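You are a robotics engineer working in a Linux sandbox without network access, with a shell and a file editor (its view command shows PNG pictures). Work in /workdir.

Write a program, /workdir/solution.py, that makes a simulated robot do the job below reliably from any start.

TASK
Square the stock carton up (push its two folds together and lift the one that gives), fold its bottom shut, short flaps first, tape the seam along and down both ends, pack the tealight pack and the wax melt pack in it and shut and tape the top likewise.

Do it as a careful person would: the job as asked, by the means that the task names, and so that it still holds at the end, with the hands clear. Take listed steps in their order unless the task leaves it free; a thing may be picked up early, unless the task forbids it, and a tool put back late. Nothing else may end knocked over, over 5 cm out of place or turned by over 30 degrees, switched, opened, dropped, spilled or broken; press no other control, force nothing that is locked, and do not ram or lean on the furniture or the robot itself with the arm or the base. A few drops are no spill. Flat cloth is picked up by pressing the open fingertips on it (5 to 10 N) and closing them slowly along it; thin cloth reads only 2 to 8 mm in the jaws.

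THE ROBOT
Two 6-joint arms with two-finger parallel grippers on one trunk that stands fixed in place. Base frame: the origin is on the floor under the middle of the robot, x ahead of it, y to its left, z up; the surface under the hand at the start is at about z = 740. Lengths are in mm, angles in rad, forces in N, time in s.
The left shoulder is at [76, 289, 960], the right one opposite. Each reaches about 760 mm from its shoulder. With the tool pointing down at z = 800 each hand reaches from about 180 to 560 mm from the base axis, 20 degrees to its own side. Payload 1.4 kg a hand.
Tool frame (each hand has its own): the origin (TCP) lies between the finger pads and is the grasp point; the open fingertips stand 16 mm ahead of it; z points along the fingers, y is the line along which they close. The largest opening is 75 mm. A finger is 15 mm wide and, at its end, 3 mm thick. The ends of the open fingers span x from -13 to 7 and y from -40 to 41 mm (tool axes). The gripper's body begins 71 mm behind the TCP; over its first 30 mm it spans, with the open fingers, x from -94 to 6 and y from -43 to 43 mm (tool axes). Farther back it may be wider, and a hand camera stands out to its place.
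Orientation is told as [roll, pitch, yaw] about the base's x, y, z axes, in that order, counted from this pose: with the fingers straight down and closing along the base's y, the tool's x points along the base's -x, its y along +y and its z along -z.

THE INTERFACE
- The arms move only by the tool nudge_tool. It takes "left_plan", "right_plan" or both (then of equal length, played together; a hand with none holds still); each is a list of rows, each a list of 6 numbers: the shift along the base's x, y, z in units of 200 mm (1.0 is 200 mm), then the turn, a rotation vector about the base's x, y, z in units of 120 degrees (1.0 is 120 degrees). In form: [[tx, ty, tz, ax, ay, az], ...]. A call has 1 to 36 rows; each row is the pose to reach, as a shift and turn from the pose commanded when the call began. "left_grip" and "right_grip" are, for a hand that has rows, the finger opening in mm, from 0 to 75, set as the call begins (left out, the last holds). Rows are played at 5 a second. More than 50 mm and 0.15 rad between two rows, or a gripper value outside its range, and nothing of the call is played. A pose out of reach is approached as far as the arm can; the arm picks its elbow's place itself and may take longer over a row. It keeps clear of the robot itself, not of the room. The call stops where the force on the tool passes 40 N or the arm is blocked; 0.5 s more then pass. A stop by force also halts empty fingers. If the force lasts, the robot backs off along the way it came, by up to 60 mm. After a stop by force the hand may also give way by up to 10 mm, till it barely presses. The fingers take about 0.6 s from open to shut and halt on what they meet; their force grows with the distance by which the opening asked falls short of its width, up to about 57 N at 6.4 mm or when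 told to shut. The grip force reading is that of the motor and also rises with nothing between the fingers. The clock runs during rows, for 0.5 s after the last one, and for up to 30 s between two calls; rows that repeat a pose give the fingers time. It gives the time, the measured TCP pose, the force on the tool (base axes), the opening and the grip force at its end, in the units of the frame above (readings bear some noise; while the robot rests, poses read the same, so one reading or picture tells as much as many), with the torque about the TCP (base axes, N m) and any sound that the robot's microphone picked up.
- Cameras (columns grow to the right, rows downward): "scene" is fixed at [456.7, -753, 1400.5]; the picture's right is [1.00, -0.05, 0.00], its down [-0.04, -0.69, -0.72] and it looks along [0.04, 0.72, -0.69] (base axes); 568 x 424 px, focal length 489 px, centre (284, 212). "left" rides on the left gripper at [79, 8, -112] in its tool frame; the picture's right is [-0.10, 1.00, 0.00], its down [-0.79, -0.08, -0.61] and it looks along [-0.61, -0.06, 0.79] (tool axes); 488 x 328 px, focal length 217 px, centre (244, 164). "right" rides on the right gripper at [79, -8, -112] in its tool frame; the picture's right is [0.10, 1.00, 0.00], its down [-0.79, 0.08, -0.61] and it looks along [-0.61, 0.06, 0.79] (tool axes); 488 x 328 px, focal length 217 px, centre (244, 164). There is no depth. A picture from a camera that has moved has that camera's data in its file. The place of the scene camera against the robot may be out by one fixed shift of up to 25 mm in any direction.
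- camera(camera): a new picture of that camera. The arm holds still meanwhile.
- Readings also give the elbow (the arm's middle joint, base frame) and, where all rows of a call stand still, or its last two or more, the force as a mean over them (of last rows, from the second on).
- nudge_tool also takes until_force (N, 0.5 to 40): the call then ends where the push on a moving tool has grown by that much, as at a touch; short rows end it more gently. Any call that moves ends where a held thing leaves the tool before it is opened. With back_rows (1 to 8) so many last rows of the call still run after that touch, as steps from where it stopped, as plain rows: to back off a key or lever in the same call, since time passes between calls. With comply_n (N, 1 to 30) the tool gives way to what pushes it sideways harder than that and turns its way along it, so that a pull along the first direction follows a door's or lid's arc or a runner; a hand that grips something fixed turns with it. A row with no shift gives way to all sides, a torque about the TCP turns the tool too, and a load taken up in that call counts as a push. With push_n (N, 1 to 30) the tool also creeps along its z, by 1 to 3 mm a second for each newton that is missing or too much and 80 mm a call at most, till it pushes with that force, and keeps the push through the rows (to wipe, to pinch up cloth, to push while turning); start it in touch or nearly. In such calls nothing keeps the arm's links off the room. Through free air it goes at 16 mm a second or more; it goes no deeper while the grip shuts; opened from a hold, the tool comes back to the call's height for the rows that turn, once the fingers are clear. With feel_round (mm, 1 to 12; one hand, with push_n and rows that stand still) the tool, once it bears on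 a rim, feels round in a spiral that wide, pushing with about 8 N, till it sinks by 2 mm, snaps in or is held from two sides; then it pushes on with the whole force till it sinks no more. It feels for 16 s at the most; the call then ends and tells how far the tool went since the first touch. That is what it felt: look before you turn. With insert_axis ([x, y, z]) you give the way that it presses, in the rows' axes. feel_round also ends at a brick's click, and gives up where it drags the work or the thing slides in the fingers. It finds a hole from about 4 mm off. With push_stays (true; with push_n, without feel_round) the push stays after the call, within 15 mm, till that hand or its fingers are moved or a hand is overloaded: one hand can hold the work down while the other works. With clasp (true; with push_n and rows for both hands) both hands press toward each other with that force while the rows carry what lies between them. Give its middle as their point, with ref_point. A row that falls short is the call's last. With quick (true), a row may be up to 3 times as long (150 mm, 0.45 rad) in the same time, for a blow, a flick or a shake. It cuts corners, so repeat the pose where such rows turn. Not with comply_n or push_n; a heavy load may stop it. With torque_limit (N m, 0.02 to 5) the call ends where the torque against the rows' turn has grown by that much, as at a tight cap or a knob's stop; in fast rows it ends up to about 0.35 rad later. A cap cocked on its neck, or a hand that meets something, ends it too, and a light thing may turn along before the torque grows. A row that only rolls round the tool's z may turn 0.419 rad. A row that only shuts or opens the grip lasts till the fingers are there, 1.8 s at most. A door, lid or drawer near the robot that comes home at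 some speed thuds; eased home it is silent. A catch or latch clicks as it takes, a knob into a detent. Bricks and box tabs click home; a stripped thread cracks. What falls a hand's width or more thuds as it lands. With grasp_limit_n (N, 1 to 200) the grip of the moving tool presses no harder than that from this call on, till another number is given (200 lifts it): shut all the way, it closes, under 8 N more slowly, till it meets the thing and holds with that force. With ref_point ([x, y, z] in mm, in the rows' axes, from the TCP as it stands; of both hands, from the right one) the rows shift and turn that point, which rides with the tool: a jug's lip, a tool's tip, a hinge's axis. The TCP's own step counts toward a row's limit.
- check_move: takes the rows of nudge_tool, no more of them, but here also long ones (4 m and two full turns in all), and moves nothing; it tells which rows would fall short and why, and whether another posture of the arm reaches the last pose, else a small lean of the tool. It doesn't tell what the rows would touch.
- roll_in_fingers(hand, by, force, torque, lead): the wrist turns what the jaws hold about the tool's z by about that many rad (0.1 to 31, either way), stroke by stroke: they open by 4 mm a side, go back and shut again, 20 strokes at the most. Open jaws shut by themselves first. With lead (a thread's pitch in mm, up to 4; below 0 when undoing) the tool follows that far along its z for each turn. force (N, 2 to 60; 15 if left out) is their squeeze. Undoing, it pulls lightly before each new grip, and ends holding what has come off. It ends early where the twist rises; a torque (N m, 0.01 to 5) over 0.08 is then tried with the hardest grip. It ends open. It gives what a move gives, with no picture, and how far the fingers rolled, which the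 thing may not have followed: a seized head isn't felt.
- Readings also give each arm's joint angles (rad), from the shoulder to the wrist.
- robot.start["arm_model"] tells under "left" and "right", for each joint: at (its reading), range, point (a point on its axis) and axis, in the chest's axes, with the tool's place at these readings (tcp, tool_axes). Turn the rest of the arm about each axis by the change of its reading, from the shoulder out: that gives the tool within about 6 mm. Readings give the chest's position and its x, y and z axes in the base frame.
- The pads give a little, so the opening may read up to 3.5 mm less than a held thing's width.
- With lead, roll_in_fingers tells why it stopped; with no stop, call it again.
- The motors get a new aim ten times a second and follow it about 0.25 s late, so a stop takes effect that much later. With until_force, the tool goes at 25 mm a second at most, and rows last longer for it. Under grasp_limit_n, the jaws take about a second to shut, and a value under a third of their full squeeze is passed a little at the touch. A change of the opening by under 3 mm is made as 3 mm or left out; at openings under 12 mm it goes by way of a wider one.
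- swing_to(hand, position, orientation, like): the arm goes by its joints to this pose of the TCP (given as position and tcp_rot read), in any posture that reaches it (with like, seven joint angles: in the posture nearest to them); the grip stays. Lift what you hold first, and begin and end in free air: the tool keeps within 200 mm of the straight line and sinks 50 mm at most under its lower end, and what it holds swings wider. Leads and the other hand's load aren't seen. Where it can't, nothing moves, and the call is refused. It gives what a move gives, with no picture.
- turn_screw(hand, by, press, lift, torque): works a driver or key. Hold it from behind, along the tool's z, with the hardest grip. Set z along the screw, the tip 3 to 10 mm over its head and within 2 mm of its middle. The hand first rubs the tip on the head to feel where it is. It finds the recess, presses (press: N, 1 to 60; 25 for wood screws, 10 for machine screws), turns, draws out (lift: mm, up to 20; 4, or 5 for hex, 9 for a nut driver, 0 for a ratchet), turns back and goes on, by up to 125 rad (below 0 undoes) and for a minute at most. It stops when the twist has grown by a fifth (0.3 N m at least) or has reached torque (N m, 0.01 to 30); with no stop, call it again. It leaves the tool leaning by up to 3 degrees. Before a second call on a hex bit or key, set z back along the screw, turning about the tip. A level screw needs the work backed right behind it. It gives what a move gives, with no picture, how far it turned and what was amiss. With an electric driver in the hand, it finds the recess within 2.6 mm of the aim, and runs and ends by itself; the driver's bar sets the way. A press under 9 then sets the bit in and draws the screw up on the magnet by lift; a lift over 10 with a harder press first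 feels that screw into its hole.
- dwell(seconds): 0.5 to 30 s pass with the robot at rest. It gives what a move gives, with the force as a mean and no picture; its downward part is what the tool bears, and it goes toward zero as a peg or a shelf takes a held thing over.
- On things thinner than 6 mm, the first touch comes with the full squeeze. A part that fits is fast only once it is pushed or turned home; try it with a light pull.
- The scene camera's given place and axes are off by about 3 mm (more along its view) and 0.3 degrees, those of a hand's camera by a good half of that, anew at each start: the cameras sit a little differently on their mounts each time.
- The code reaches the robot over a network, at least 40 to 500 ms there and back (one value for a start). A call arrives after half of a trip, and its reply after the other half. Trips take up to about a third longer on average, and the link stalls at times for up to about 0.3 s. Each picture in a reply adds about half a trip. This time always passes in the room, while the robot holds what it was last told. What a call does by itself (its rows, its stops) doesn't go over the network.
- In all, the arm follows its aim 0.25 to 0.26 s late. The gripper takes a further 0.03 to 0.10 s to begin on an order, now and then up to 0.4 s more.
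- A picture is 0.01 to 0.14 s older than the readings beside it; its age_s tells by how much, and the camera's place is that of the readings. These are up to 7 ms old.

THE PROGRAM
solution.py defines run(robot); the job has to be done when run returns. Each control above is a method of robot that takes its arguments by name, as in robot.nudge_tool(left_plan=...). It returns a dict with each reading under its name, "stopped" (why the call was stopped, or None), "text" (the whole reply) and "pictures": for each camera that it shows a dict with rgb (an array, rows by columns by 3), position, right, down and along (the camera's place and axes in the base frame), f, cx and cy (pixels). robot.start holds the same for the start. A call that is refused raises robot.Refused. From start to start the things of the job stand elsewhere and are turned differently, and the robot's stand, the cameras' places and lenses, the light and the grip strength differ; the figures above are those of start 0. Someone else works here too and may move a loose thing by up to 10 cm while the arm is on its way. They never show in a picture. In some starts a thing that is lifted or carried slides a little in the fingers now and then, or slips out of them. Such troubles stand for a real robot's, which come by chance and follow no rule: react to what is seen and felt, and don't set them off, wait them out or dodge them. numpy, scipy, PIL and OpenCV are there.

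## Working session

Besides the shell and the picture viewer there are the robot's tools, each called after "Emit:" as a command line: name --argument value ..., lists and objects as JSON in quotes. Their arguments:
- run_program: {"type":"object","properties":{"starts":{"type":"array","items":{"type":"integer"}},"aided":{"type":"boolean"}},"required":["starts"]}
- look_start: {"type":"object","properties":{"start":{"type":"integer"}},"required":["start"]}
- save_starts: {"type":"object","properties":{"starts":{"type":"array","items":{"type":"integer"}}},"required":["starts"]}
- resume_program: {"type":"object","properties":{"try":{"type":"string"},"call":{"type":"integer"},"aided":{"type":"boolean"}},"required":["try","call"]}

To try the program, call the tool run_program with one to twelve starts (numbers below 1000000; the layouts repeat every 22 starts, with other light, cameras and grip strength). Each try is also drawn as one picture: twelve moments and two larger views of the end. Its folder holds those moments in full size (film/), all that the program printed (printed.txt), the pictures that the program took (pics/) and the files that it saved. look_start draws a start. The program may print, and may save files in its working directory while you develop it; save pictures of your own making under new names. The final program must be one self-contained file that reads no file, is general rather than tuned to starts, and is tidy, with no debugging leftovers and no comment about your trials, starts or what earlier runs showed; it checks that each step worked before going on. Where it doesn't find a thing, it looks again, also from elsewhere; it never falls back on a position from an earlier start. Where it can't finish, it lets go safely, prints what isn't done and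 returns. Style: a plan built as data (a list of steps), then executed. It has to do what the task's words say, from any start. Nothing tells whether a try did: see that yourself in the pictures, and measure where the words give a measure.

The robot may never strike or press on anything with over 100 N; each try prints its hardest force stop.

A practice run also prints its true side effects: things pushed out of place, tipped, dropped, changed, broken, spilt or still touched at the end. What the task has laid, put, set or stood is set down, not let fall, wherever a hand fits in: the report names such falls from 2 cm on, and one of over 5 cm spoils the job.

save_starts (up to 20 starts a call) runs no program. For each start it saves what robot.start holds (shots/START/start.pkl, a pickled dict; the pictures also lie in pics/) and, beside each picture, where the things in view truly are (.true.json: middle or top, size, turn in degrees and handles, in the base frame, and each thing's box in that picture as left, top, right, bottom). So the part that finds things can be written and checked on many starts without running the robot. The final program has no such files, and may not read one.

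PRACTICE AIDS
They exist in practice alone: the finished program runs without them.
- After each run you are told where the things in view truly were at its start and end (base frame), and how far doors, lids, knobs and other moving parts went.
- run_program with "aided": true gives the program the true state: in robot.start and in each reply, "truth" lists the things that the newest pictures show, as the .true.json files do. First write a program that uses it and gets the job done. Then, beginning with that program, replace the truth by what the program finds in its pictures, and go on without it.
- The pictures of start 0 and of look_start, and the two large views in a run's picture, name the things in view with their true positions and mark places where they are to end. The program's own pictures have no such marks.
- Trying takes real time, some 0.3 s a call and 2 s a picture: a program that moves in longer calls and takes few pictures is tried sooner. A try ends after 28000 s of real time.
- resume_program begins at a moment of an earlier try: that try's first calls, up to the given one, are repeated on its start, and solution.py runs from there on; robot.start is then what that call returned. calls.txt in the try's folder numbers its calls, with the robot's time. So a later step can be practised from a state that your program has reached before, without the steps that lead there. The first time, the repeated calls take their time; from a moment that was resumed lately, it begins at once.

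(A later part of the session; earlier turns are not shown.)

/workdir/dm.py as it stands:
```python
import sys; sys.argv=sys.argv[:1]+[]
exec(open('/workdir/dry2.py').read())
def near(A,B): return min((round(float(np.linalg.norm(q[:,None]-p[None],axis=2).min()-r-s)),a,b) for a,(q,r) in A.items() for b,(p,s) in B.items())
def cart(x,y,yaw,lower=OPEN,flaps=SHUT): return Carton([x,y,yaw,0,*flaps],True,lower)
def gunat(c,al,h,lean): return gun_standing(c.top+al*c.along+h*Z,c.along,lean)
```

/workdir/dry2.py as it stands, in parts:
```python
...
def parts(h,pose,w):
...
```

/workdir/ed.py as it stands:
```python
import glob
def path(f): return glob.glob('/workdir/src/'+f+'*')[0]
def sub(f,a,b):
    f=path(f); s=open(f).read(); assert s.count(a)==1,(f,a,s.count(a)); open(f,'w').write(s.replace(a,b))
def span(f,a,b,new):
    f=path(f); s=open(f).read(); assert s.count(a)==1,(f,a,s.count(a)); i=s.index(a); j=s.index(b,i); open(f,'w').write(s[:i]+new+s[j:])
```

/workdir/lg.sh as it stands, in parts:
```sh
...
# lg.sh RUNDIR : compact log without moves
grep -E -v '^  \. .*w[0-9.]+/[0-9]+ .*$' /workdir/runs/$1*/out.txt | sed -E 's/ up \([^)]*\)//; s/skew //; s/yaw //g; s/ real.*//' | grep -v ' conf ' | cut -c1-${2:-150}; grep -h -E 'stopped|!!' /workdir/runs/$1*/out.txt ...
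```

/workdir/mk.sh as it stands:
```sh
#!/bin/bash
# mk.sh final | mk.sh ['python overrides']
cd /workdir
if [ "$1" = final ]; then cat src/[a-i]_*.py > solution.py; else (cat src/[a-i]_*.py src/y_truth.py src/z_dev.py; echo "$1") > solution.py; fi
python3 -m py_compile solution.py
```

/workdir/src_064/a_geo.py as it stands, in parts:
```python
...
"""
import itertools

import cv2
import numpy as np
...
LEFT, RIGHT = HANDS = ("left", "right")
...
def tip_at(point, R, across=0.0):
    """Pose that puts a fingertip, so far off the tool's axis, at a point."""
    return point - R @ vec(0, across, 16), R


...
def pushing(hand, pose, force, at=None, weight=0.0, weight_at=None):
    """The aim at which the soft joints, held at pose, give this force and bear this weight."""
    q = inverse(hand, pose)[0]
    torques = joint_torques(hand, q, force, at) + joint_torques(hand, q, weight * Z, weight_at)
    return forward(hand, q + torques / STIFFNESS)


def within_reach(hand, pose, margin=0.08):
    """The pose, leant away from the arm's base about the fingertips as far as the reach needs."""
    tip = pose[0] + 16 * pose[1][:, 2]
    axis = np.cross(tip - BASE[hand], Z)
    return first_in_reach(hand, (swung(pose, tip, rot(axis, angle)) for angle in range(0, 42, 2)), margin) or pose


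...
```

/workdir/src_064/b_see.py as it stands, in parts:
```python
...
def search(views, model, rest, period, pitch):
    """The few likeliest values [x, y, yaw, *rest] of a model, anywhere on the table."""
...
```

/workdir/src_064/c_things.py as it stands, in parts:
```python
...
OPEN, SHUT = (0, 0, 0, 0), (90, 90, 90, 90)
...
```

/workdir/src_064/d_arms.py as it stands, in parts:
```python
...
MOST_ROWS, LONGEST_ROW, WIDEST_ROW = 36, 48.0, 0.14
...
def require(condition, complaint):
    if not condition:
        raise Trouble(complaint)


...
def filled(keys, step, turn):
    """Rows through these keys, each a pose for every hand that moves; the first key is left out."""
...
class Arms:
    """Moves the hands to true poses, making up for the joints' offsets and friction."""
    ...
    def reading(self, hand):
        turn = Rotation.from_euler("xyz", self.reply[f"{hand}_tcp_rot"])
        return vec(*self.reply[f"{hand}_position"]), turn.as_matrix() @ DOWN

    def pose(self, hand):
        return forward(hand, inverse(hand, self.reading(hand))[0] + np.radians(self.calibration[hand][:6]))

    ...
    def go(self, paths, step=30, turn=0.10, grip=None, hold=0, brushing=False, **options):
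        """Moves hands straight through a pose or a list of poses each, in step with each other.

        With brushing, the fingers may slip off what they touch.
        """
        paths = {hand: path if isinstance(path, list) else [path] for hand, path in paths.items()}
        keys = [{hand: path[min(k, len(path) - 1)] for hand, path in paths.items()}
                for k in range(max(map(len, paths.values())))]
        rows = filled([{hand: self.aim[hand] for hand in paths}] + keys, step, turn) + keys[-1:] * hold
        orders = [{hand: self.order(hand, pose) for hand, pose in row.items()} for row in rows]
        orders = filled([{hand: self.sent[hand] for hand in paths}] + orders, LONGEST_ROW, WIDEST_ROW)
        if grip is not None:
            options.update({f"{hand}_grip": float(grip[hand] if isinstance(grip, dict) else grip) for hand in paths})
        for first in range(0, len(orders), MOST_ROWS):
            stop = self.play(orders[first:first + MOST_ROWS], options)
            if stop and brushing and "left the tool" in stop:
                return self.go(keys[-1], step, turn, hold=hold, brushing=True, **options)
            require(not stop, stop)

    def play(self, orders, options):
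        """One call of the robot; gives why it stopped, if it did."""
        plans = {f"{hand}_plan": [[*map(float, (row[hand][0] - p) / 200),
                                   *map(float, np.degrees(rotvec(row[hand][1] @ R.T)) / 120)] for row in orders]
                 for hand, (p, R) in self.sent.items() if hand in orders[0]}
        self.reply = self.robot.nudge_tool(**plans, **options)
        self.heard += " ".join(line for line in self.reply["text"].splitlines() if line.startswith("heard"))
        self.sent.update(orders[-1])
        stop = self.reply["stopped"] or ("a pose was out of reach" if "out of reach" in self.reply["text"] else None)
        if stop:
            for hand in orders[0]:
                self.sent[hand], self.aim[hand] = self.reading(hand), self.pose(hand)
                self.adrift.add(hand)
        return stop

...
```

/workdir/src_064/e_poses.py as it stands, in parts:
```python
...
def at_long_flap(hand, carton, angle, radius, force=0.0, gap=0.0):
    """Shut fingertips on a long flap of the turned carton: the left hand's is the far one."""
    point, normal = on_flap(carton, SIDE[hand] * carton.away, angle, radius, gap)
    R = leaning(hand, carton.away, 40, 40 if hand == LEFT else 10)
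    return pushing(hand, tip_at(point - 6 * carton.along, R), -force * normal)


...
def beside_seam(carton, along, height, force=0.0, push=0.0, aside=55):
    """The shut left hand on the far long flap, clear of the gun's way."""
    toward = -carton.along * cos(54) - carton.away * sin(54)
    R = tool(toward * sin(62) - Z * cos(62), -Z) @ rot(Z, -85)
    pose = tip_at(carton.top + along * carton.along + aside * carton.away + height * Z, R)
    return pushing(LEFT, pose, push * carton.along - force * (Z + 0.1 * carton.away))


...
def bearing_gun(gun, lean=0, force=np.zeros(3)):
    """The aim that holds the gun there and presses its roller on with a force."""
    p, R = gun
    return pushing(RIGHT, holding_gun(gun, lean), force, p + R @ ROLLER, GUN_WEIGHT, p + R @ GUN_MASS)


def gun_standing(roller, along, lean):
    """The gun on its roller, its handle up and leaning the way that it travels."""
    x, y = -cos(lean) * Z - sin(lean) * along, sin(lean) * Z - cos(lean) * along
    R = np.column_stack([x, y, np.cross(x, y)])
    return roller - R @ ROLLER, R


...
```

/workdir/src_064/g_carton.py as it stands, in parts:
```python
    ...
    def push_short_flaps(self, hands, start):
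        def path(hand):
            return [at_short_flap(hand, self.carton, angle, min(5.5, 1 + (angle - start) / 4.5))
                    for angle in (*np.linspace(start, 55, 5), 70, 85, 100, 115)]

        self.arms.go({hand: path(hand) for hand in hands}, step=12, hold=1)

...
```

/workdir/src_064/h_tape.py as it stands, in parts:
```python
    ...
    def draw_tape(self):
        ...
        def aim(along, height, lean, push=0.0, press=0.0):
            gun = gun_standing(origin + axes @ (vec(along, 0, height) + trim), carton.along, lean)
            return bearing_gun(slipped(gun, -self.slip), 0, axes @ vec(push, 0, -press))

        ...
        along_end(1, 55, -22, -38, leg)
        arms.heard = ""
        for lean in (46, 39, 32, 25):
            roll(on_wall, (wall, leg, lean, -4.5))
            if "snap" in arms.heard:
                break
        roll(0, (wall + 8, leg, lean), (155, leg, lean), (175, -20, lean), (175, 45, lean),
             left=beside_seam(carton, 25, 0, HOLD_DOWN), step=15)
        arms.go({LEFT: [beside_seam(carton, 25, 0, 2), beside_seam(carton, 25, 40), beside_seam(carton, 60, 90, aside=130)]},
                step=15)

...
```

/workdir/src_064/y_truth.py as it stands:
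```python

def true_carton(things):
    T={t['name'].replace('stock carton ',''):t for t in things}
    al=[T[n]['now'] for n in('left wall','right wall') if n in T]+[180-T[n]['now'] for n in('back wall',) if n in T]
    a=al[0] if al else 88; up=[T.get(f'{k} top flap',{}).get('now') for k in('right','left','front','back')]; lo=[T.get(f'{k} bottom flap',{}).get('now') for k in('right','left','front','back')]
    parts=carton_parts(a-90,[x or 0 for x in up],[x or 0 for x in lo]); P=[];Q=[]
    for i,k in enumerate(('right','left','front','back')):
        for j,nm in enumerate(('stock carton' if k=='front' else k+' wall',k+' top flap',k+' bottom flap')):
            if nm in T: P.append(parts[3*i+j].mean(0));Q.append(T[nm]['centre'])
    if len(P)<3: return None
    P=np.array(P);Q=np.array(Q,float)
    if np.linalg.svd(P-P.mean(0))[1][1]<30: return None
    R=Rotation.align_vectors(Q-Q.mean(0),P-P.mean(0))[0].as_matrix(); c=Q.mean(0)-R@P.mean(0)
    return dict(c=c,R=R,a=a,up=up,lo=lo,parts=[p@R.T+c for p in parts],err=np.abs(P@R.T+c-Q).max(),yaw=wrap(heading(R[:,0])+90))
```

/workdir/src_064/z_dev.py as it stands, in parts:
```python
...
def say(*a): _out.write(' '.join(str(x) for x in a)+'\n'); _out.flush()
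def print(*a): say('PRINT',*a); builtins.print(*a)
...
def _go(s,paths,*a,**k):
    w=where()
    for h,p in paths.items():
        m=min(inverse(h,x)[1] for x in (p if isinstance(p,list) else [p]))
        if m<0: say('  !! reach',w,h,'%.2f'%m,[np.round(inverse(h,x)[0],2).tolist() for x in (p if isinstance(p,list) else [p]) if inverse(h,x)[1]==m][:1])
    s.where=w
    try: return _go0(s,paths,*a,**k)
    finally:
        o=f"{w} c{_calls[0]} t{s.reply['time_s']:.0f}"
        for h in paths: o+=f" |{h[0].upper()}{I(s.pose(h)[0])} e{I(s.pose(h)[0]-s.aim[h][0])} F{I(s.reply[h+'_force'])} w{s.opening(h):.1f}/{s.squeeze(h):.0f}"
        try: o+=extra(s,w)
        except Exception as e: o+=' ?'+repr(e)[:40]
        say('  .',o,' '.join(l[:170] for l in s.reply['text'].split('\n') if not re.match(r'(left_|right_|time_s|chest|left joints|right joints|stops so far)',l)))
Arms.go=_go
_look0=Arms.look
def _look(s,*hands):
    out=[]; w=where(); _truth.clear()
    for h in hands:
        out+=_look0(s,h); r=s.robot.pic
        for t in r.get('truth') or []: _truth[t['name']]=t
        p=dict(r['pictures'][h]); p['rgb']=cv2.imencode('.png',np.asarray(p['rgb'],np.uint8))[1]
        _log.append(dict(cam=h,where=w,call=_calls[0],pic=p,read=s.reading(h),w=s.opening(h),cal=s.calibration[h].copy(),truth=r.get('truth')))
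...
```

```bash
cd /workdir && grep -E 'see_carton:|^==' runs/064_start9/out.txt | sed -E 's/^  \. see_carton:906 //; s/ t[0-9]+.*\|L\([^)]*\) (e\([^)]*\)).*\|R\([^)]*\) (e\([^)]*\)).*/\1\2/; s/^== ([0-9]+).*/\n[\1]/' | tr '\n' ' ' | cut -c1-1200; echo; awk '/^== 14/,/^== 15/' runs/064_start9/out.txt | sed -E 's/^  \. //; s/ F\([^)]*\)//g; s/ up \([^)]*\)//; s/ box.*a8[0-9]//' | cut -c1-200
```

```text
 [0]  [1]  [2] c36e(-2,-1,-1)e(-1,1,1) c45e(0,0,-1)e(-1,-0,-0)  [3]  [4] c59e(-2,1,1)e(-0,-1,-3) c71e(2,1,-0)e(0,0,1)  [5] c91e(-0,0,-1)e(1,-0,1)  [6] c119e(-0,5,-2)e(0,-1,-0)  [7] c131e(-1,4,-2)e(-0,-1,-0) c144e(-2,3,-3)e(0,1,1)  [8] c194e(-1,4,-2)e(1,0,1) c205e(0,3,-4)e(1,1,1) c208e(-1,3,-3)e(-1,1,-1)  [9] c218e(-1,4,-4)e(0,0,2)  [10] c238e(-2,2,-2)e(-2,-1,-1)  [11] c249e(-2,3,-3)e(2,1,2)  [12] c267e(-2,3,-3)e(-3,-2,-1)  [13] c285e(-2,2,-4)e(-1,-0,-2)  [14] c307e(12,-2,6)e(1,-1,1)  [15] c319e(12,-2,5)e(-0,-2,-0) c332e(16,-3,6)e(1,0,0)  [16] c382e(13,-1,5)e(-2,-1,-5) c393e(13,-0,6)e(1,0,-0) c396e(14,-1,7)e(0,1,-2)  [17] == end call 410 real 807 

== 14 fold the top's short flaps call 287 t540 real 508 cpu 20
fold_top_short_flaps:1307 c288 t544 |L(438,301,936) e(0,4,0) w75.1/0 |R(415,-114,935) e(-0,1,-1) w74.5/0 -12/-12/0/-0 
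 carton #79 conf q0.85 (444,89,794) yaw -3 skew -2 (-12,-12,2,-3) TRUE (444,84,793) yaw -3 a 88 top -12/-12/0/-0 bot 90/90/90/90
fold_top_short_flaps:1309 c291 t545 |L(435,283,889) e(-2,3,-0) w75.1/0 |R(417,-98,890) e(1,-0,0) w74.5/0 -12/-12/0/-0 
push_short_flaps:1264 c292 t550 |L(428,193,816) e(10,-14,9) w75.1/0 |R(418,-10,817) e(16,25,20) w74.9/2 119/117/0/-0 
fold_top_short_flaps:1312 c293 t551 |L(414,191,831) e(11,-6,8) w75.1/0 120/104/0/-0 
crease:1269 c294 t553 |R(419,-8,815) e(7,17,13) w55.4/1 128/104/0/-0 
crease:1269 c295 t554 |R(420,-11,813) e(4,14,10) w34.2/2 143/104/0/-0 
crease:1269 c297 t557 |R(420,-16,811) e(1,6,5) w20.2/2 159/103/0/-0 
crease:1269 c297 t557 |R(420,-16,811) e(1,6,5) w20.2/2 159/103/0/-0 
leave_short_flap:1274 c299 t579 |R(422,-9,819) e(1,2,0) w75.1/0 119/103/0/-0 
leave_short_flap:1275 c300 t581 |R(420,-82,932) e(3,-0,0) w75.1/0 97/103/0/-0 
fold_top_short_flaps:1316 c301 t584 |R(504,-66,954) e(3,0,0) w55.1/0 97/103/0/-0 
fold_top_short_flaps:1317 c302 t586 |R(519,-1,903) e(0,1,-1) w55.1/0 97/103/0/-0 
fold_top_short_flaps:1318 c303 t588 |R(519,1,905) e(0,3,2) w2.7/56 97/102/0/-0 
fold_top_short_flaps:1320 c304 t594 |R(482,-0,893) e(-1,0,1) w2.5/56 97/102/38/-1 
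fold_top_short_flaps:1321 c305 t596 |R(483,0,895) e(-0,0,2) w29.5/0 97/102/29/-1 
fold_top_short_flaps:1322 c306 t597 |R(470,-66,914) e(-1,-1,-4) w29.5/0 |L(414,189,933) e(12,-7,6) w75.1/0 97/88/29/-1 
see_carton:906 c307 t601 |L(352,227,1013) e(12,-2,6) w75.1/0 |R(341,-49,1008) e(1,-1,1) w29.5/0 
 carton #81 see_ q0.96 (442,89,794) yaw -3 skew -3 (89,92,-1,30) TRUE (444,84,793) yaw -3 a 88 top 97/88/29/-1 bot 90/90/90/90
== 15 fold the top's long flaps call 310 t602 real 577 cpu 21
```

```bash
cd /workdir && grep -h -o 'out of reach.*' runs/064_start0/out.txt | head -2 | cut -c1-300; python3 - <<'EOF'
from ed import *
sub('d','''        if stop:
            for hand in orders[0]:
                self.sent[hand], self.aim[hand] = self.reading(hand), self.pose(hand)
                self.adrift.add(hand)
''','''        if stop:
            for hand in HANDS if self.reply["stopped"] else orders[0]:
                self.sent[hand], self.aim[hand] = self.reading(hand), self.pose(hand)
            self.adrift.update(HANDS)
''')
sub('g','self.arms.go({hand: path(hand) for hand in hands}, step=12, hold=1)','self.arms.go({hand: path(hand) for hand in hands}, step=12, hold=1, brushing=True)')
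sub('e','pushing(hand, tip_at(point - 6 * carton.along, R), -force * normal)','pushing(hand, within_reach(hand, tip_at(point - 6 * carton.along, R)), -force * normal)')
sub('h','beside_seam(carton, 60, 90, aside=130)]}','beside_seam(carton, 85, 80, aside=110)]}')
EOF
GAP=45 python3 dry2.py 9 4 | cut -c1-170; sed -n '/def go(/,/def play/p' src/d_arms.py | tail -9
```

```text
out of reach, approached as far as the arm can: row 4 (row 4: the arm can't take that pose from this posture; short by 8.0 mm and 0.035 rad)
out of reach
9  5 stand_up:arms.travel(each(pinch, 0, 30, 156, 15, centre=here)) {'l tip-carton': 8, 'r tip-carton': 6, 'l fing-carton': 7, 'r fing-carton': 2}
9 10 stand_up:arms.travel(each(pinch, 0, 30, 156, 15, centre=here)) {'l tip-carton': 8, 'r tip-carton': 5, 'l fing-carton': 8, 'r fing-carton': 1}
9 14 sc: {'r tip-carton': 10}
9 calls 301 rows 2680
4  1 pull_nearer:arms.go({LEFT: path[1:] + [moved(path[-1], 60 * Z - 15 * pat {'l reachspan': 3}
4 calls 316 rows 2845
        if grip is not None:
            options.update({f"{hand}_grip": float(grip[hand] if isinstance(grip, dict) else grip) for hand in paths})
        for first in range(0, len(orders), MOST_ROWS):
            stop = self.play(orders[first:first + MOST_ROWS], options)
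            if stop and brushing and "left the tool" in stop:
                return self.go(keys[-1], step, turn, hold=hold, brushing=True, **options)
            require(not stop, stop)

    def play(self, orders, options):
```

```bash
cd /workdir && cat runs/0[3-6]*/out.txt | grep -o -E 'stopped[^|]*' | sed -E 's/[0-9]+(\.[0-9]+)?/N/g' | cut -c1-170 | sort | uniq -c | sort -rn | head -12
```

```text
      4 stopped in row N (left hand): the force on the tool passed its limit at N N (the readings are from after the stop); the commanded pose is now the measured one
      3 stopped stopped in row N (left hand): the held thing left the tool; the commanded pose is now the measured one] t=N 
      2 stopped stopped in row N (right hand): the held thing left the tool; the commanded pose is now the measured one] t=N 
      2 stopped in row N (right hand): the held thing left the tool; the commanded pose is now the measured one
      2 stopped in row N (left hand): the held thing left the tool; the commanded pose is now the measured one
```

```bash
cd /workdir && python3 - <<'EOF'
from ed import *
span('d','''        orders = filled([{hand: self.sent''','''        if grip is not None''','')
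span('d','''        for first in range(0, len(orders), MOST_ROWS):''','''    def play(''','''        while orders:
            orders = filled([{hand: self.sent[hand] for hand in paths}] + orders, LONGEST_ROW, WIDEST_ROW)
            stop = self.play(orders[:MOST_ROWS], options)
            require(not stop or brushing and "left the tool" in stop, stop)
            stopped_in = re.search(r"row (\\d+)", stop or "")
            orders = orders[int(stopped_in[1]) - 1 if stopped_in else MOST_ROWS:]
        self.aim.update(rows[-1])

''')
sub('a','import itertools\n','import itertools\nimport re\n')
sub('z','''    s.where=w
''','''    s.where=w; s.stops=[]
''')
sub('z','''        say('  .',o,' '.join''','''        if s.stops and not s.reply['stopped']: o+=' brushed '+','.join(s.stops)
        say('  .',o,' '.join''')
sub('z','''Arms.go=_go
''','''Arms.go=_go
_play0=Arms.play
def _play(s,*a):
    r=_play0(s,*a)
    if r: s.stops.append(r[11:30])
    return r
Arms.play=_play
''')
EOF
sed -n '/def go(/,/def travel/p' src/d_arms.py | sed -n 6,20p; GAP=45 python3 dry2.py 9 | tail -1
cat > sm.sh <<'EOF'
#!/bin/bash
# sm.sh RUN : one summary per start
for d in /workdir/runs/$1*; do echo "$(basename $d) $(grep -E '^== end' $d/out.txt) tape $(grep -E '^ tape' $d/out.txt | sed -E 's/ tape //; s/ \[\]//; s/, /,/g' | tr '\n' ' ') slip $(grep -E '^ slip' $d/out.txt | sed -E 's/ slip #[0-9]+ //; s/ TRUE.*//; s/ q0//' | tr '\n' ' ')"; grep -E '!!|Error' $d/out.txt | cut -c1-100 | sort -u | head -4; done
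EOF
chmod +x sm.sh; ./mk.sh 'ATTEMPTS=2;TRUST_TAPE=False'
```

```text
        paths = {hand: path if isinstance(path, list) else [path] for hand, path in paths.items()}
        keys = [{hand: path[min(k, len(path) - 1)] for hand, path in paths.items()}
                for k in range(max(map(len, paths.values())))]
        rows = filled([{hand: self.aim[hand] for hand in paths}] + keys, step, turn) + keys[-1:] * hold
        orders = [{hand: self.order(hand, pose) for hand, pose in row.items()} for row in rows]
        if grip is not None:
            options.update({f"{hand}_grip": float(grip[hand] if isinstance(grip, dict) else grip) for hand in paths})
        while orders:
            orders = filled([{hand: self.sent[hand] for hand in paths}] + orders, LONGEST_ROW, WIDEST_ROW)
            stop = self.play(orders[:MOST_ROWS], options)
            require(not stop or brushing and "left the tool" in stop, stop)
            stopped_in = re.search(r"row (\d+)", stop or "")
            orders = orders[int(stopped_in[1]) - 1 if stopped_in else MOST_ROWS:]
        self.aim.update(rows[-1])

9 calls 301 rows 2680
```

Emit:
run_program --starts '[1,2,5,6,7,8]' --aided true

```text
start 1: the program ran to its end; ended at 811 s after 426 calls; force stops 0; side effects: none; picture: runs/065_start1/film.png
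truly, at the start (base frame, mm): stock carton middle [461.0, -206.0, 742.0], turned -82.0 degrees; tealight pack middle [445.0, 49.0, 760.0], turned 107.0 degrees; stock carton inside top [417.0, -212.0, 823.0], turned -82.0 degrees; wax melt pack middle [568.0, 13.0, 758.0], turned 178.0 degrees; stock carton back bottom flap middle [394.0, -377.0, 751.0], turned to 0.0 degrees (shut 90.0, open 0.0); blue tape gun middle [502.0, -591.0, 769.0], turned 10.0 degrees; stock carton back wall middle [484.0, -364.0, 751.0], turned to 178.0 degrees (shut 90.0, open 0.0); stock carton front bottom flap middle [371.0, -219.0, 742.0], turned to 0.0 degrees (shut 90.0, open 0.0)
truly, at the end (base frame, mm): stock carton middle [559.0, -10.0, 792.0], turned -90.0 degrees; stock carton right top flap middle [476.0, -85.0, 834.0], turned to 97.8 degrees (shut 90.0, open 0.0); stock carton right wall middle [477.0, -125.0, 792.0], turned to 87.6 degrees (shut 90.0, open 0.0); stock carton left wall middle [476.0, 98.0, 792.0], turned to 87.6 degrees (shut 90.0, open 0.0); stock carton left top flap middle [478.0, 58.0, 839.0], turned to 90.0 degrees (shut 90.0, open 0.0); stock carton back top flap middle [436.0, -17.0, 843.0], turned to 90.2 degrees (shut 90.0, open 0.0); stock carton back wall middle [395.0, -17.0, 792.0], turned to 92.4 degrees (shut 90.0, open 0.0); stock carton front top flap middle [518.0, -10.0, 843.0], turned to 90.3 degrees (shut 90.0, open 0.0); blue tape gun middle [489.0, -590.0, 769.0], turned 10.0 degrees
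truly, parts that move: stock carton back bottom flap turns from 90 (shut) to 0 (open) degrees: 0 at the start, 0 to 90.5 on the way, 90 at the end; stock carton back wall turns from 90 (shut) to 0 (open) degrees: 178 at the start, 45 to 178 on the way, 92.4 at the end; stock carton front bottom flap turns from 90 (shut) to 0 (open) degrees: 0 at the start, -1.5 to 90.4 on the way, 90 at the end; stock carton back top flap turns from 90 (shut) to 0 (open) degrees: 0 at the start, -1.8 to 90.4 on the way, 90.2 at the end; stock carton left bottom flap turns from 90 (shut) to 0 (open) degrees: 0 at the start, 0 to 159.1 on the way, 89.7 at the end; stock carton left wall turns from 90 (shut) to 0 (open) degrees: 2 at the start, 2 to 135 on the way, 87.6 at the end; stock carton front top flap turns from 90 (shut) to 0 (open) degrees: 0 at the start, -3.5 to 90.3 on the way, 90.3 at the end; stock carton left top flap turns from 90 (shut) to 0 (open) degrees: 0 at the start, -18.8 to 117.3 on the way, 90 at the end

start 2: the program ran to its end; ended at 862 s after 461 calls; force stops 0; side effects: none; picture: runs/065_start2/film.png
truly, at the start (base frame, mm): stock carton middle [495.0, -125.0, 742.0], turned -59.0 degrees; tealight pack middle [393.0, 104.0, 760.0], turned -40.0 degrees; stock carton inside top [457.0, -148.0, 823.0], turned -59.0 degrees; wax melt pack middle [697.0, 109.0, 758.0], turned -178.0 degrees; stock carton left bottom flap middle [405.0, -145.0, 748.0], turned to 0.0 degrees (shut 90.0, open 0.0); stock carton front bottom flap middle [417.0, -173.0, 742.0], turned to 0.0 degrees (shut 90.0, open 0.0); stock carton back bottom flap middle [499.0, -310.0, 751.0], turned to 0.0 degrees (shut 90.0, open 0.0); stock carton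 left wall middle [479.0, -100.0, 748.0], turned to 2.0 degrees (shut 90.0, open 0.0); stock carton right bottom flap middle [518.0, -333.0, 745.0], turned to -0.0 degrees (shut 90.0, open 0.0); stock carton back wall middle [577.0, -262.0, 751.0], turned to 178.0 degrees (shut 90.0, open 0.0); stock carton right wall middle [593.0, -288.0, 745.0], turned to 2.0 degrees (shut 90.0, open 0.0); stock carton left top flap middle [554.0, -54.0, 748.0], turned to 0.0 degrees (shut 90.0, open 0.0); stock carton front top flap middle [573.0, -78.0, 742.0], turned to 0.0 degrees (shut 90.0, open 0.0); stock carton back top flap middle [656.0, -215.0, 751.0], turned to 0.0 degrees (shut 90.0, open 0.0); blue tape gun middle [502.0, -541.0, 769.0], turned 10.0 degrees
truly, at the end (base frame, mm): stock carton middle [560.0, -7.0, 792.0], turned -89.0 degrees; stock carton right top flap middle [478.0, -83.0, 834.0], turned to 97.5 degrees (shut 90.0, open 0.0); stock carton right wall middle [480.0, -123.0, 792.0], turned to 87.6 degrees (shut 90.0, open 0.0); stock carton left top flap middle [478.0, 60.0, 839.0], turned to 90.0 degrees (shut 90.0, open 0.0); stock carton left wall middle [476.0, 100.0, 792.0], turned to 87.6 degrees (shut 90.0, open 0.0); stock carton back top flap middle [437.0, -15.0, 843.0], turned to 90.3 degrees (shut 90.0, open 0.0); stock carton back wall middle [396.0, -16.0, 792.0], turned to 92.4 degrees (shut 90.0, open 0.0); stock carton front top flap middle [519.0, -7.0, 843.0], turned to 90.3 degrees (shut 90.0, open 0.0); blue tape gun middle [497.0, -543.0, 769.0], turned 10.0 degrees
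truly, parts that move: stock carton left bottom flap turns from 90 (shut) to 0 (open) degrees: 0 at the start, -0.7 to 159.7 on the way, 89.7 at the end; stock carton front bottom flap turns from 90 (shut) to 0 (open) degrees: 0 at the start, -1.5 to 90.4 on the way, 90 at the end; stock carton back bottom flap turns from 90 (shut) to 0 (open) degrees: 0 at the start, 0 to 90.5 on the way, 90 at the end; stock carton left wall turns from 90 (shut) to 0 (open) degrees: 2 at the start, 2 to 135 on the way, 87.6 at the end; stock carton right bottom flap turns from 90 (shut) to 0 (open) degrees: -0 at the start, -1.5 to 162.9 on the way, 89.7 at the end; stock carton back wall turns from 90 (shut) to 0 (open) degrees: 178 at the start, 45 to 178 on the way, 92.4 at the end; stock carton right wall turns from 90 (shut) to 0 (open) degrees: 2 at the start, 2 to 135 on the way, 87.6 at the end; stock carton left top flap turns from 90 (shut) to 0 (open) degrees: 0 at the start, -17.4 to 115.6 on the way, 90 at the end
Could not fold the bottom's short flaps: stopped in row 1 (right hand): the held thing left the tool; the commanded pose is now the measured one

start 5: the program ran to its end; ended at 889 s after 420 calls; force stops 0; side effects: wk carton front top is still touched; wk tape gun is still touched; picture: runs/065_start5/film.png
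truly, at the start (base frame, mm): tealight pack middle [493.0, 261.0, 760.0], turned 87.0 degrees; stock carton inside top [481.0, -156.0, 823.0], turned -87.0 degrees; wax melt pack middle [638.0, 84.0, 758.0], turned -38.0 degrees; stock carton left bottom flap middle [437.0, -128.0, 748.0], turned to 0.0 degrees (shut 90.0, open 0.0); stock carton front bottom flap middle [435.0, -158.0, 742.0], turned to 0.0 degrees (shut 90.0, open 0.0); stock carton back bottom flap middle [442.0, -318.0, 751.0], turned to 0.0 degrees (shut 90.0, open 0.0); stock carton left wall middle [525.0, -124.0, 748.0], turned to 2.0 degrees (shut 90.0, open 0.0); stock carton back wall middle [534.0, -313.0, 751.0], turned to 178.0 degrees (shut 90.0, open 0.0); stock carton left top flap middle [612.0, -119.0, 748.0], turned to 0.0 degrees (shut 90.0, open 0.0); stock carton front top flap middle [617.0, -149.0, 742.0], turned to 0.0 degrees (shut 90.0, open 0.0); stock carton back top flap middle [625.0, -309.0, 751.0], turned to 0.0 degrees (shut 90.0, open 0.0)
truly, at the end (base frame, mm): stock carton front top flap middle [532.0, 37.0, 843.0], turned to 90.3 degrees (shut 90.0, open 0.0); stock carton left top flap middle [454.0, 45.0, 839.0], turned to 90.0 degrees (shut 90.0, open 0.0); blue tape gun middle [337.0, 140.0, 977.0], turned -37.0 degrees; stock carton back top flap middle [489.0, -33.0, 843.0], turned to 90.3 degrees (shut 90.0, open 0.0); stock carton right top flap middle [567.0, -41.0, 838.0], turned to 92.1 degrees (shut 90.0, open 0.0); stock carton right bottom flap middle [567.0, -41.0, 745.0], turned to 89.7 degrees (shut 90.0, open 0.0); stock carton back wall middle [465.0, -66.0, 792.0], turned to 92.4 degrees (shut 90.0, open 0.0); stock carton right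 wall middle [601.0, -64.0, 792.0], turned to 87.6 degrees (shut 90.0, open 0.0)
truly, parts that move: stock carton left bottom flap turns from 90 (shut) to 0 (open) degrees: 0 at the start, -2.2 to 158.8 on the way, 89.7 at the end; stock carton front bottom flap turns from 90 (shut) to 0 (open) degrees: 0 at the start, -1.5 to 90.4 on the way, 90 at the end; stock carton back bottom flap turns from 90 (shut) to 0 (open) degrees: 0 at the start, 0 to 90.5 on the way, 90 at the end; stock carton left wall turns from 90 (shut) to 0 (open) degrees: 2 at the start, 2 to 135 on the way, 87.6 at the end; stock carton back wall turns from 90 (shut) to 0 (open) degrees: 178 at the start, 45 to 178 on the way, 92.4 at the end; stock carton left top flap turns from 90 (shut) to 0 (open) degrees: 0 at the start, -17.6 to 113.8 on the way, 90 at the end; stock carton front top flap turns from 90 (shut) to 0 (open) degrees: 0 at the start, -2.6 to 90.3 on the way, 90.3 at the end; stock carton back top flap turns from 90 (shut) to 0 (open) degrees: 0 at the start, -0.4 to 90.3 on the way, 90.3 at the end
Could not set the packs aside: the tealight pack is not in the fingers
Could not pack the wax melt pack: stopped in row 4 (left hand): the held thing left the tool; the commanded pose is now the measured one
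Could not tape the top: a pose was out of reach
Not done: tape the top; put the tape gun back

start 6: the program ran to its end; ended at 855 s after 378 calls; force stops 0; side effects: wk tape gun is still touched; picture: runs/065_start6/film.png
truly, at the start (base frame, mm): stock carton middle [516.0, -173.0, 742.0], turned -99.0 degrees; tealight pack middle [497.0, 168.0, 760.0], turned -83.0 degrees; stock carton inside top [472.0, -166.0, 823.0], turned -99.0 degrees; wax melt pack middle [463.0, 28.0, 758.0], turned -127.0 degrees; stock carton back bottom flap middle [400.0, -316.0, 751.0], turned to 0.0 degrees (shut 90.0, open 0.0); stock carton back wall middle [490.0, -331.0, 751.0], turned to 178.0 degrees (shut 90.0, open 0.0); blue tape gun middle [552.0, -591.0, 769.0], turned 10.0 degrees; stock carton back top flap middle [581.0, -346.0, 751.0], turned to 0.0 degrees (shut 90.0, open 0.0); stock carton front bottom flap middle [426.0, -158.0, 742.0], turned to 0.0 degrees (shut 90.0, open 0.0)
truly, at the end (base frame, mm): stock carton front top flap middle [520.0, 32.0, 843.0], turned to 90.3 degrees (shut 90.0, open 0.0); blue tape gun middle [312.0, 166.0, 1098.0], turned -33.0 degrees; stock carton left top flap middle [442.0, 40.0, 839.0], turned to 90.0 degrees (shut 90.0, open 0.0); stock carton left wall middle [408.0, 62.0, 792.0], turned to 87.6 degrees (shut 90.0, open 0.0); stock carton back top flap middle [477.0, -39.0, 843.0], turned to 90.2 degrees (shut 90.0, open 0.0); stock carton right top flap middle [555.0, -47.0, 834.0], turned to 97.4 degrees (shut 90.0, open 0.0); stock carton right bottom flap middle [555.0, -47.0, 745.0], turned to 89.7 degrees (shut 90.0, open 0.0); stock carton right wall middle [588.0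, -70.0, 792.0], turned to 87.6 degrees (shut 90.0, open 0.0)
truly, parts that move: stock carton back bottom flap turns from 90 (shut) to 0 (open) degrees: 0 at the start, 0 to 90.5 on the way, 90 at the end; stock carton back wall turns from 90 (shut) to 0 (open) degrees: 178 at the start, 45 to 178 on the way, 92.4 at the end; stock carton back top flap turns from 90 (shut) to 0 (open) degrees: 0 at the start, -1.3 to 90.3 on the way, 90.2 at the end; stock carton front bottom flap turns from 90 (shut) to 0 (open) degrees: 0 at the start, -1.4 to 90.4 on the way, 90 at the end; stock carton left bottom flap turns from 90 (shut) to 0 (open) degrees: 0 at the start, -1.5 to 156.6 on the way, 89.7 at the end; stock carton left wall turns from 90 (shut) to 0 (open) degrees: 2 at the start, 2 to 135 on the way, 87.6 at the end; stock carton front top flap turns from 90 (shut) to 0 (open) degrees: 0 at the start, -2.6 to 90.3 on the way, 90.3 at the end; stock carton left top flap turns from 90 (shut) to 0 (open) degrees: 0 at the start, -18.1 to 114.8 on the way, 90 at the end
Could not tape the top: a pose was out of reach
Not done: tape the top; put the tape gun back

start 7: the program ran to its end; ended at 947 s after 490 calls; force stops 0; side effects: none; picture: runs/065_start7/film.png
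truly, at the start (base frame, mm): stock carton middle [520.0, -113.0, 742.0], turned -101.0 degrees; tealight pack middle [391.0, 160.0, 760.0], turned 0.0 degrees; stock carton inside top [477.0, -104.0, 823.0], turned -101.0 degrees; wax melt pack middle [543.0, 82.0, 758.0], turned -11.0 degrees; blue tape gun middle [502.0, -541.0, 769.0], turned 10.0 degrees; stock carton right bottom flap middle [399.0, -283.0, 745.0], turned to -0.0 degrees (shut 90.0, open 0.0); stock carton back bottom flap middle [400.0, -252.0, 751.0], turned to 0.0 degrees (shut 90.0, open 0.0); stock carton back wall middle [490.0, -270.0, 751.0], turned to 178.0 degrees (shut 90.0, open 0.0); stock carton back top flap middle [580.0, -287.0, 751.0], turned to 0.0 degrees (shut 90.0, open 0.0)
truly, at the end (base frame, mm): stock carton middle [553.0, 66.0, 792.0], turned -37.0 degrees; stock carton left wall middle [417.0, 66.0, 792.0], turned to 87.7 degrees (shut 90.0, open 0.0); stock carton left top flap middle [450.0, 43.0, 839.0], turned to 90.0 degrees (shut 90.0, open 0.0); stock carton back wall middle [459.0, -68.0, 792.0], turned to 92.3 degrees (shut 90.0, open 0.0); stock carton back top flap middle [484.0, -36.0, 843.0], turned to 90.1 degrees (shut 90.0, open 0.0); stock carton front top flap middle [529.0, 34.0, 843.0], turned to 90.3 degrees (shut 90.0, open 0.0); blue tape gun middle [503.0, -545.0, 769.0], turned 9.0 degrees; stock carton right wall middle [595.0, -69.0, 792.0], turned to 87.7 degrees (shut 90.0, open 0.0)
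truly, parts that move: stock carton right bottom flap turns from 90 (shut) to 0 (open) degrees: -0 at the start, -2.1 to 161 on the way, 90.2 at the end; stock carton back bottom flap turns from 90 (shut) to 0 (open) degrees: 0 at the start, 0 to 90.5 on the way, 90 at the end; stock carton back wall turns from 90 (shut) to 0 (open) degrees: 178 at the start, 45 to 178 on the way, 92.3 at the end; stock carton back top flap turns from 90 (shut) to 0 (open) degrees: 0 at the start, -2.2 to 90.3 on the way, 90.1 at the end; stock carton left bottom flap turns from 90 (shut) to 0 (open) degrees: 0 at the start, -6.5 to 151.7 on the way, 89.7 at the end; stock carton front bottom flap turns from 90 (shut) to 0 (open) degrees: 0 at the start, -4.1 to 90.4 on the way, 90 at the end; stock carton left wall turns from 90 (shut) to 0 (open) degrees: 2 at the start, 2 to 135 on the way, 87.7 at the end; stock carton right wall turns from 90 (shut) to 0 (open) degrees: 2 at the start, 2 to 135 on the way, 87.7 at the end
Could not tape the top: the tape doesn't cover the seam and both ends
Could not tape the top: the roller doesn't meet the carton's end
Not done: tape the top; put the tape gun back

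start 8: the program ran to its end; ended at 546 s after 293 calls; force stops 1, the hardest at 42 N; side effects: wk tealights was dropped, not set down; tealight pack was let fall 15 cm into its place; picture: runs/065_start8/film.png
truly, at the start (base frame, mm): stock carton middle [404.0, -184.0, 742.0], turned -83.0 degrees; tealight pack middle [505.0, 80.0, 760.0], turned -163.0 degrees; stock carton inside top [360.0, -189.0, 823.0], turned -83.0 degrees; wax melt pack middle [364.0, 87.0, 758.0], turned 104.0 degrees; stock carton front bottom flap middle [314.0, -195.0, 742.0], turned to 0.0 degrees (shut 90.0, open 0.0); stock carton left bottom flap middle [314.0, -165.0, 748.0], turned to 0.0 degrees (shut 90.0, open 0.0); stock carton back bottom flap middle [334.0, -354.0, 751.0], turned to 0.0 degrees (shut 90.0, open 0.0); stock carton left wall middle [400.0, -154.0, 748.0], turned to 2.0 degrees (shut 90.0, open 0.0); stock carton back wall middle [425.0, -342.0, 751.0], turned to 178.0 degrees (shut 90.0, open 0.0); stock carton left top flap middle [487.0, -143.0, 748.0], turned to 0.0 degrees (shut 90.0, open 0.0); stock carton front top flap middle [495.0, -172.0, 742.0], turned to 0.0 degrees (shut 90.0, open 0.0); stock carton back top flap middle [515.0, -331.0, 751.0], turned to 0.0 degrees (shut 90.0, open 0.0); blue tape gun middle [452.0, -541.0, 769.0], turned 10.0 degrees
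truly, at the end (base frame, mm): stock carton middle [544.0, 93.0, 792.0], turned -94.0 degrees; tealight pack middle [474.0, 314.0, 760.0], turned 100.0 degrees; stock carton left top flap middle [470.0, 215.0, 879.0], turned to -11.9 degrees (shut 90.0, open 0.0); stock carton back top flap middle [381.0, 97.0, 884.0], turned to 1.2 degrees (shut 90.0, open 0.0); stock carton left wall middle [469.0, 206.0, 792.0], turned to 87.6 degrees (shut 90.0, open 0.0); stock carton back wall middle [380.0, 97.0, 792.0], turned to 92.4 degrees (shut 90.0, open 0.0); stock carton front top flap middle [543.0, 93.0, 884.0], turned to 1.3 degrees (shut 90.0, open 0.0); stock carton right top flap middle [455.0, -25.0, 879.0], turned to -11.7 degrees (shut 90.0, open 0.0); stock carton left bottom flap middle [468.0, 166.0, 746.0], turned to 90.5 degrees (shut 90.0, open 0.0); stock carton back bottom flap middle [421.0, 94.0, 742.0], turned to 90.3 degrees (shut 90.0, open 0.0); blue tape gun middle [449.0, -544.0, 769.0], turned 10.0 degrees; stock carton right wall middle [455.0, -17.0, 792.0], turned to 87.6 degrees (shut 90.0, open 0.0); stock carton front bottom flap middle [503.0, 95.0, 742.0], turned to 90.2 degrees (shut 90.0, open 0.0); stock carton right bottom flap middle [456.0, 24.0, 748.0], turned to 93.5 degrees (shut 90.0, open 0.0)
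truly, parts that move: stock carton front bottom flap turns from 90 (shut) to 0 (open) degrees: 0 at the start, -1.5 to 90.4 on the way, 90.2 at the end; stock carton left bottom flap turns from 90 (shut) to 0 (open) degrees: 0 at the start, -1.5 to 161.1 on the way, 90.5 at the end; stock carton back bottom flap turns from 90 (shut) to 0 (open) degrees: 0 at the start, 0 to 90.5 on the way, 90.3 at the end; stock carton left wall turns from 90 (shut) to 0 (open) degrees: 2 at the start, 2 to 135 on the way, 87.6 at the end; stock carton back wall turns from 90 (shut) to 0 (open) degrees: 178 at the start, 45 to 178 on the way, 92.4 at the end; stock carton left top flap turns from 90 (shut) to 0 (open) degrees: 0 at the start, -17.9 to 4.8 on the way, -11.9 at the end; stock carton front top flap turns from 90 (shut) to 0 (open) degrees: 0 at the start, -1.3 to 3 on the way, 1.3 at the end; stock carton back top flap turns from 90 (shut) to 0 (open) degrees: 0 at the start, -1.3 to 4.3 on the way, 1.2 at the end
Could not pack the tealight pack: stopped in row 14 (left hand): the held thing left the tool; the commanded pose is now the measured one
Could not pack the tealight pack: stopped in row 6 (left hand): the force on the tool passed its limit at 42 N (the readings are from after the stop); the commanded pose is now the measured one
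Not done: pack the tealight pack; pack the wax melt pack; fold the top's short flaps; fold the top's long flaps; tape the top; put the tape gun back
```

```bash
cd /workdir && ./sm.sh 065; for s in 5 6; do grep -B3 -A4 'Could not tape' runs/065_start$s/out.txt | sed -E 's/^  \. //; s/ w[0-9.]+\/[0-9]+//g; s/ box\([^)]*\)[0-9]+ a[0-9]+ [0-9\/-]+//; s/approached as far as the arm can//' | cut -c1-250; done
```

```text
065_start1 == end call 426 real 937 tape [1.0,1.0,1.0] [1.0,1.0,1.0]  slip (2,-2,5).59 (3,1,-0).87 (0,9,3).73 (5,0,-1).89 (4,2,4).78 (1,-4,6).60 
065_start2 == end call 461 real 964 tape [1.0,1.0,1.0] [1.0,1.0,1.0]  slip (-1,-7,4).74 (2,0,2).88 (5,0,2).72 (0,0,1).82 (3,3,-2).76 (3,4,1).67 (-0,3,1).84 
065_start5 == end call 420 real 954 tape [1.0,1.0,1.0]  slip (3,4,1).82 (2,1,-1).75 (0,6,0).82 (2,1,-0).84 
065_start6 == end call 378 real 970 tape [1.0,1.0,1.0]  slip (-1,3,1).80 (3,-1,-1).83 (1,8,3).80 (2,2,-1).88 
065_start7 == end call 490 real 1063 tape [1.0,1.0,1.0] [1.0,1.0,0.5]  slip (2,1,1).85 (1,-0,-0).60 (0,9,4).74 (2,0,-1).76 (1,9,3).74 (2,1,-1).75 (1,5,2).78 (3,2,1).82 
065_start8 == end call 293 real 574 tape [1.0,1.0,1.0]  slip (2,2,1).77 (2,-0,-2).81 (6,3,-1).70 (2,2,1).83 
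draw_tape:1451 c416 t882 |R(335,136,1016) e(13,1,47) F(1,-2,7) read(95,-7,6)46 true(82,5,9)47 tilt88 heard: rip
draw_tape:1453 c417 t883 |R(304,159,1003) e(11,-1,41) F(1,-1,5) read(117,-8,6)52 true(104,5,9)53 tilt88 heard: rip
draw_tape:1454 c418 t886 |R(280,181,1004) e(0,0,0) F(0,-9,-2) read(147,5,9)53 true(138,11,5)53 tilt91 brushed out of reach right hand out of reach, : row 13 (row 13: the arm would meet the other arm; short by 7.0 mm and 0.0 rad)
PRINT Could not tape the top: a pose was out of reach
carry_back:1490 c419 t887 |R(279,181,1004) e(0,0,0) F(-0,-10,-3) read(148,4,9)53 true(137,9,6)54 tilt91 brushed out of reach right hand out of reach, : row 1 (row 1: the arm would meet the other arm; short by 12.0 mm and 0.035 rad)
carry_back:1490 c420 t888 |R(279,181,1004) e(0,0,0) F(-1,-8,-4) read(148,4,9)53 true(137,9,6)54 tilt91 brushed out of reach right hand out of reach, : row 1 (row 1: the arm would meet the other arm; short by 28.0 mm and 0.07 rad)
PRINT Not done: tape the top; put the tape gun back
== end call 420 real 954
draw_tape:1466 c373 t844 |R(316,145,964) e(-16,7,-37) F(-2,8,-8) read(127,-2,-55)41 true(128,-2,-64)41 tilt88 heard: snap
draw_tape:1469 c374 t847 |R(266,185,1069) e(-1,1,-39) F(1,-1,-6) |L(506,73,848) e(30,-30,105) F(2,3,20) read(200,10,44)38 true(199,5,33)38 tilt90 
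draw_tape:1471 c375 t850 |L(507,73,867) e(0,0,0) F(7,0,-3) read(200,10,44)38 true(198,5,34)38 tilt90 brushed out of reach left hand out of reach, : row 10 (row 10: the arm would meet the other arm; short by 6.0 mm and 0.0 rad)
PRINT Could not tape the top: a pose was out of reach
carry_back:1490 c376 t851 |R(266,185,1069) e(0,0,0) F(1,-1,-7) read(200,10,44)38 true(198,5,34)38 tilt90 brushed out of reach right hand out of reach, : row 1 (row 1: the arm would meet the other arm; short by 3.0 mm and 0.035 rad)
carry_back:1490 c377 t853 |R(267,189,1144) e(0,5,10) F(-0,-3,-7) read(206,35,118)37 true(204,13,106)37 tilt97 
carry_back:1491 c378 t855 |R(283,199,1147) e(0,0,0) F(-16,-15,-6) read(214,56,114)32 true(215,27,105)33 tilt92 brushed out of reach right hand out of reach, : row 3 (row 3: the arm would meet the other arm; short by 12.0 mm and 0.017 rad) the left fo
PRINT Not done: tape the top; put the tape gun back
```

```bash
cd /workdir && grep -h -o 'the left fo.*' runs/065_start6/out.txt | cut -c1-200; tail -4 runs/065_start6/calls.txt | cut -c1-250; cat > /tmp/t.py <<'EOF'
exec(open('/workdir/dm.py').read())
def ev(c,aside=55,al=25,HD=22,show=True):
    out=[]
    L=beside_seam(c,al,0,HD,aside=aside)
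    def G(a,h,l,push=0,press=0): return bearing_gun(gun_standing(c.top+a*c.along+h*Z,c.along,l),0,push*c.along-press*Z)
    for nm,g in [('80',G(90,12,45,0,10)),('100',G(110,12,52,0,10)),('c1',G(128,11,54)),('c2',G(141,-20,55)),('w',G(135,-54,55,-7.5)),('cut',G(135,-54,39,-4.5)),('out',G(185,-20,39)),('up',G(185,45,39))]:
        out.append((nm,)+near(parts(LEFT,L,0),parts(RIGHT,g,22)))
    for nm,L in [('l0',beside_seam(c,al,0,2,aside=aside)),('l40',beside_seam(c,al,40,aside=aside)),('l80',beside_seam(c,85,80,aside=110))]: out.append((nm,)+near(parts(LEFT,L,0),parts(RIGHT,g,22)))
    return ' '.join(f'{n}:{d}{a[:2]}{b[:2]}' for n,d,a,b in out)
for c in [cart(475,-75,56),cart(488,-5,56,SHUT),cart(510,2,58,SHUT),cart(498,-4,58,SHUT),cart(504,-12,54,SHUT),cart(480,-30,56,SHUT),cart(480,-50,56,SHUT),cart(480,-75,56,SHUT)]: print(c.values[:3],ev(c))
EOF
python3 /tmp/t.py; for s in 1 2 5 6 7; do grep -h 'draw_tape:1447' runs/065_start$s/out.txt | sed -E 's/.*(box[^ ]*).*/\1/' | tr '\n' ' '; done; for s in 1 2 5 6 7; do grep -h -E 'carton #.*conf' runs/065_start$s/out.txt | awk '/yaw 5/' | tail -1 | cut -c1-90; done
```

```text
the left forearm leant on something, up to 15 N
375 850.2 s nudge_tool
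376 851.3 s nudge_tool
377 853.2 s nudge_tool
378 854.6 s nudge_tool
[475. -75.  56.] 80:123foti 100:116foti c1:94foti c2:95foti w:116foti cut:110foti out:90foti up:103foti l0:101foti l40:99foti l80:130foti
[488.  -5.  56.] 80:114foti 100:114foti c1:70foti c2:82foti w:108foti cut:92foti out:68foti up:58foti l0:57foti l40:59foti l80:96foti
[510.   2.  58.] 80:115foti 100:114foti c1:69foti c2:75foti w:102foti cut:89foti out:65foti up:61foti l0:58foti l40:59foti l80:97foti
[498.  -4.  58.] 80:119foti 100:119foti c1:75foti c2:85foti w:110foti cut:95foti out:73foti up:64foti l0:63foti l40:66foti l80:104foti
[504. -12.  54.] 80:103foti 100:98foti c1:55foti c2:62foti w:92foti cut:81foti out:50foti up:55foti l0:49foti l40:47foti l80:84foti
[480. -30.  56.] 80:121foti 100:121foti c1:82foti c2:93foti w:116foti cut:101foti out:80foti up:70foti l0:71foti l40:75foti l80:112foti
[480. -50.  56.] 80:126foti 100:124foti c1:89foti c2:98foti w:120foti cut:105foti out:87foti up:78foti l0:80foti l40:83foti l80:122foti
[480. -75.  56.] 80:130foti 100:128foti c1:98foti c2:103foti w:124cati cut:110foti out:95foti up:89foti l0:92foti l40:93foti l80:134foti
box(476,-82)58 box(487,-8)52 box(478,-74)57 box(492,0)55 box(487,-74)55 box(510,2)54 box(489,-79)61 box(498,-4)54 box(472,-75)58 box(494,1)57  carton #106 conf q0.81 (493,-4,794) yaw 53 skew -2 (87,82,63,90) TRUE (487,-8,792) yaw 52
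 carton #110 conf q0.81 (498,2,794) yaw 55 skew -2 (87,78,88,72) TRUE (492,0,792) yaw 55 u
 carton #105 conf q0.93 (503,-6,794) yaw 53 skew -4 (90,88,48,49) TRUE (511,2,792) yaw 54 
 carton #94 conf q0.97 (499,-5,794) yaw 54 skew -4 (87,88,48,48) TRUE (498,-3,792) yaw 54 
 carton #124 conf q1.00 (493,8,794) yaw 53 skew -0 (83,83,86,87) TRUE (491,6,792) yaw 54 u
```

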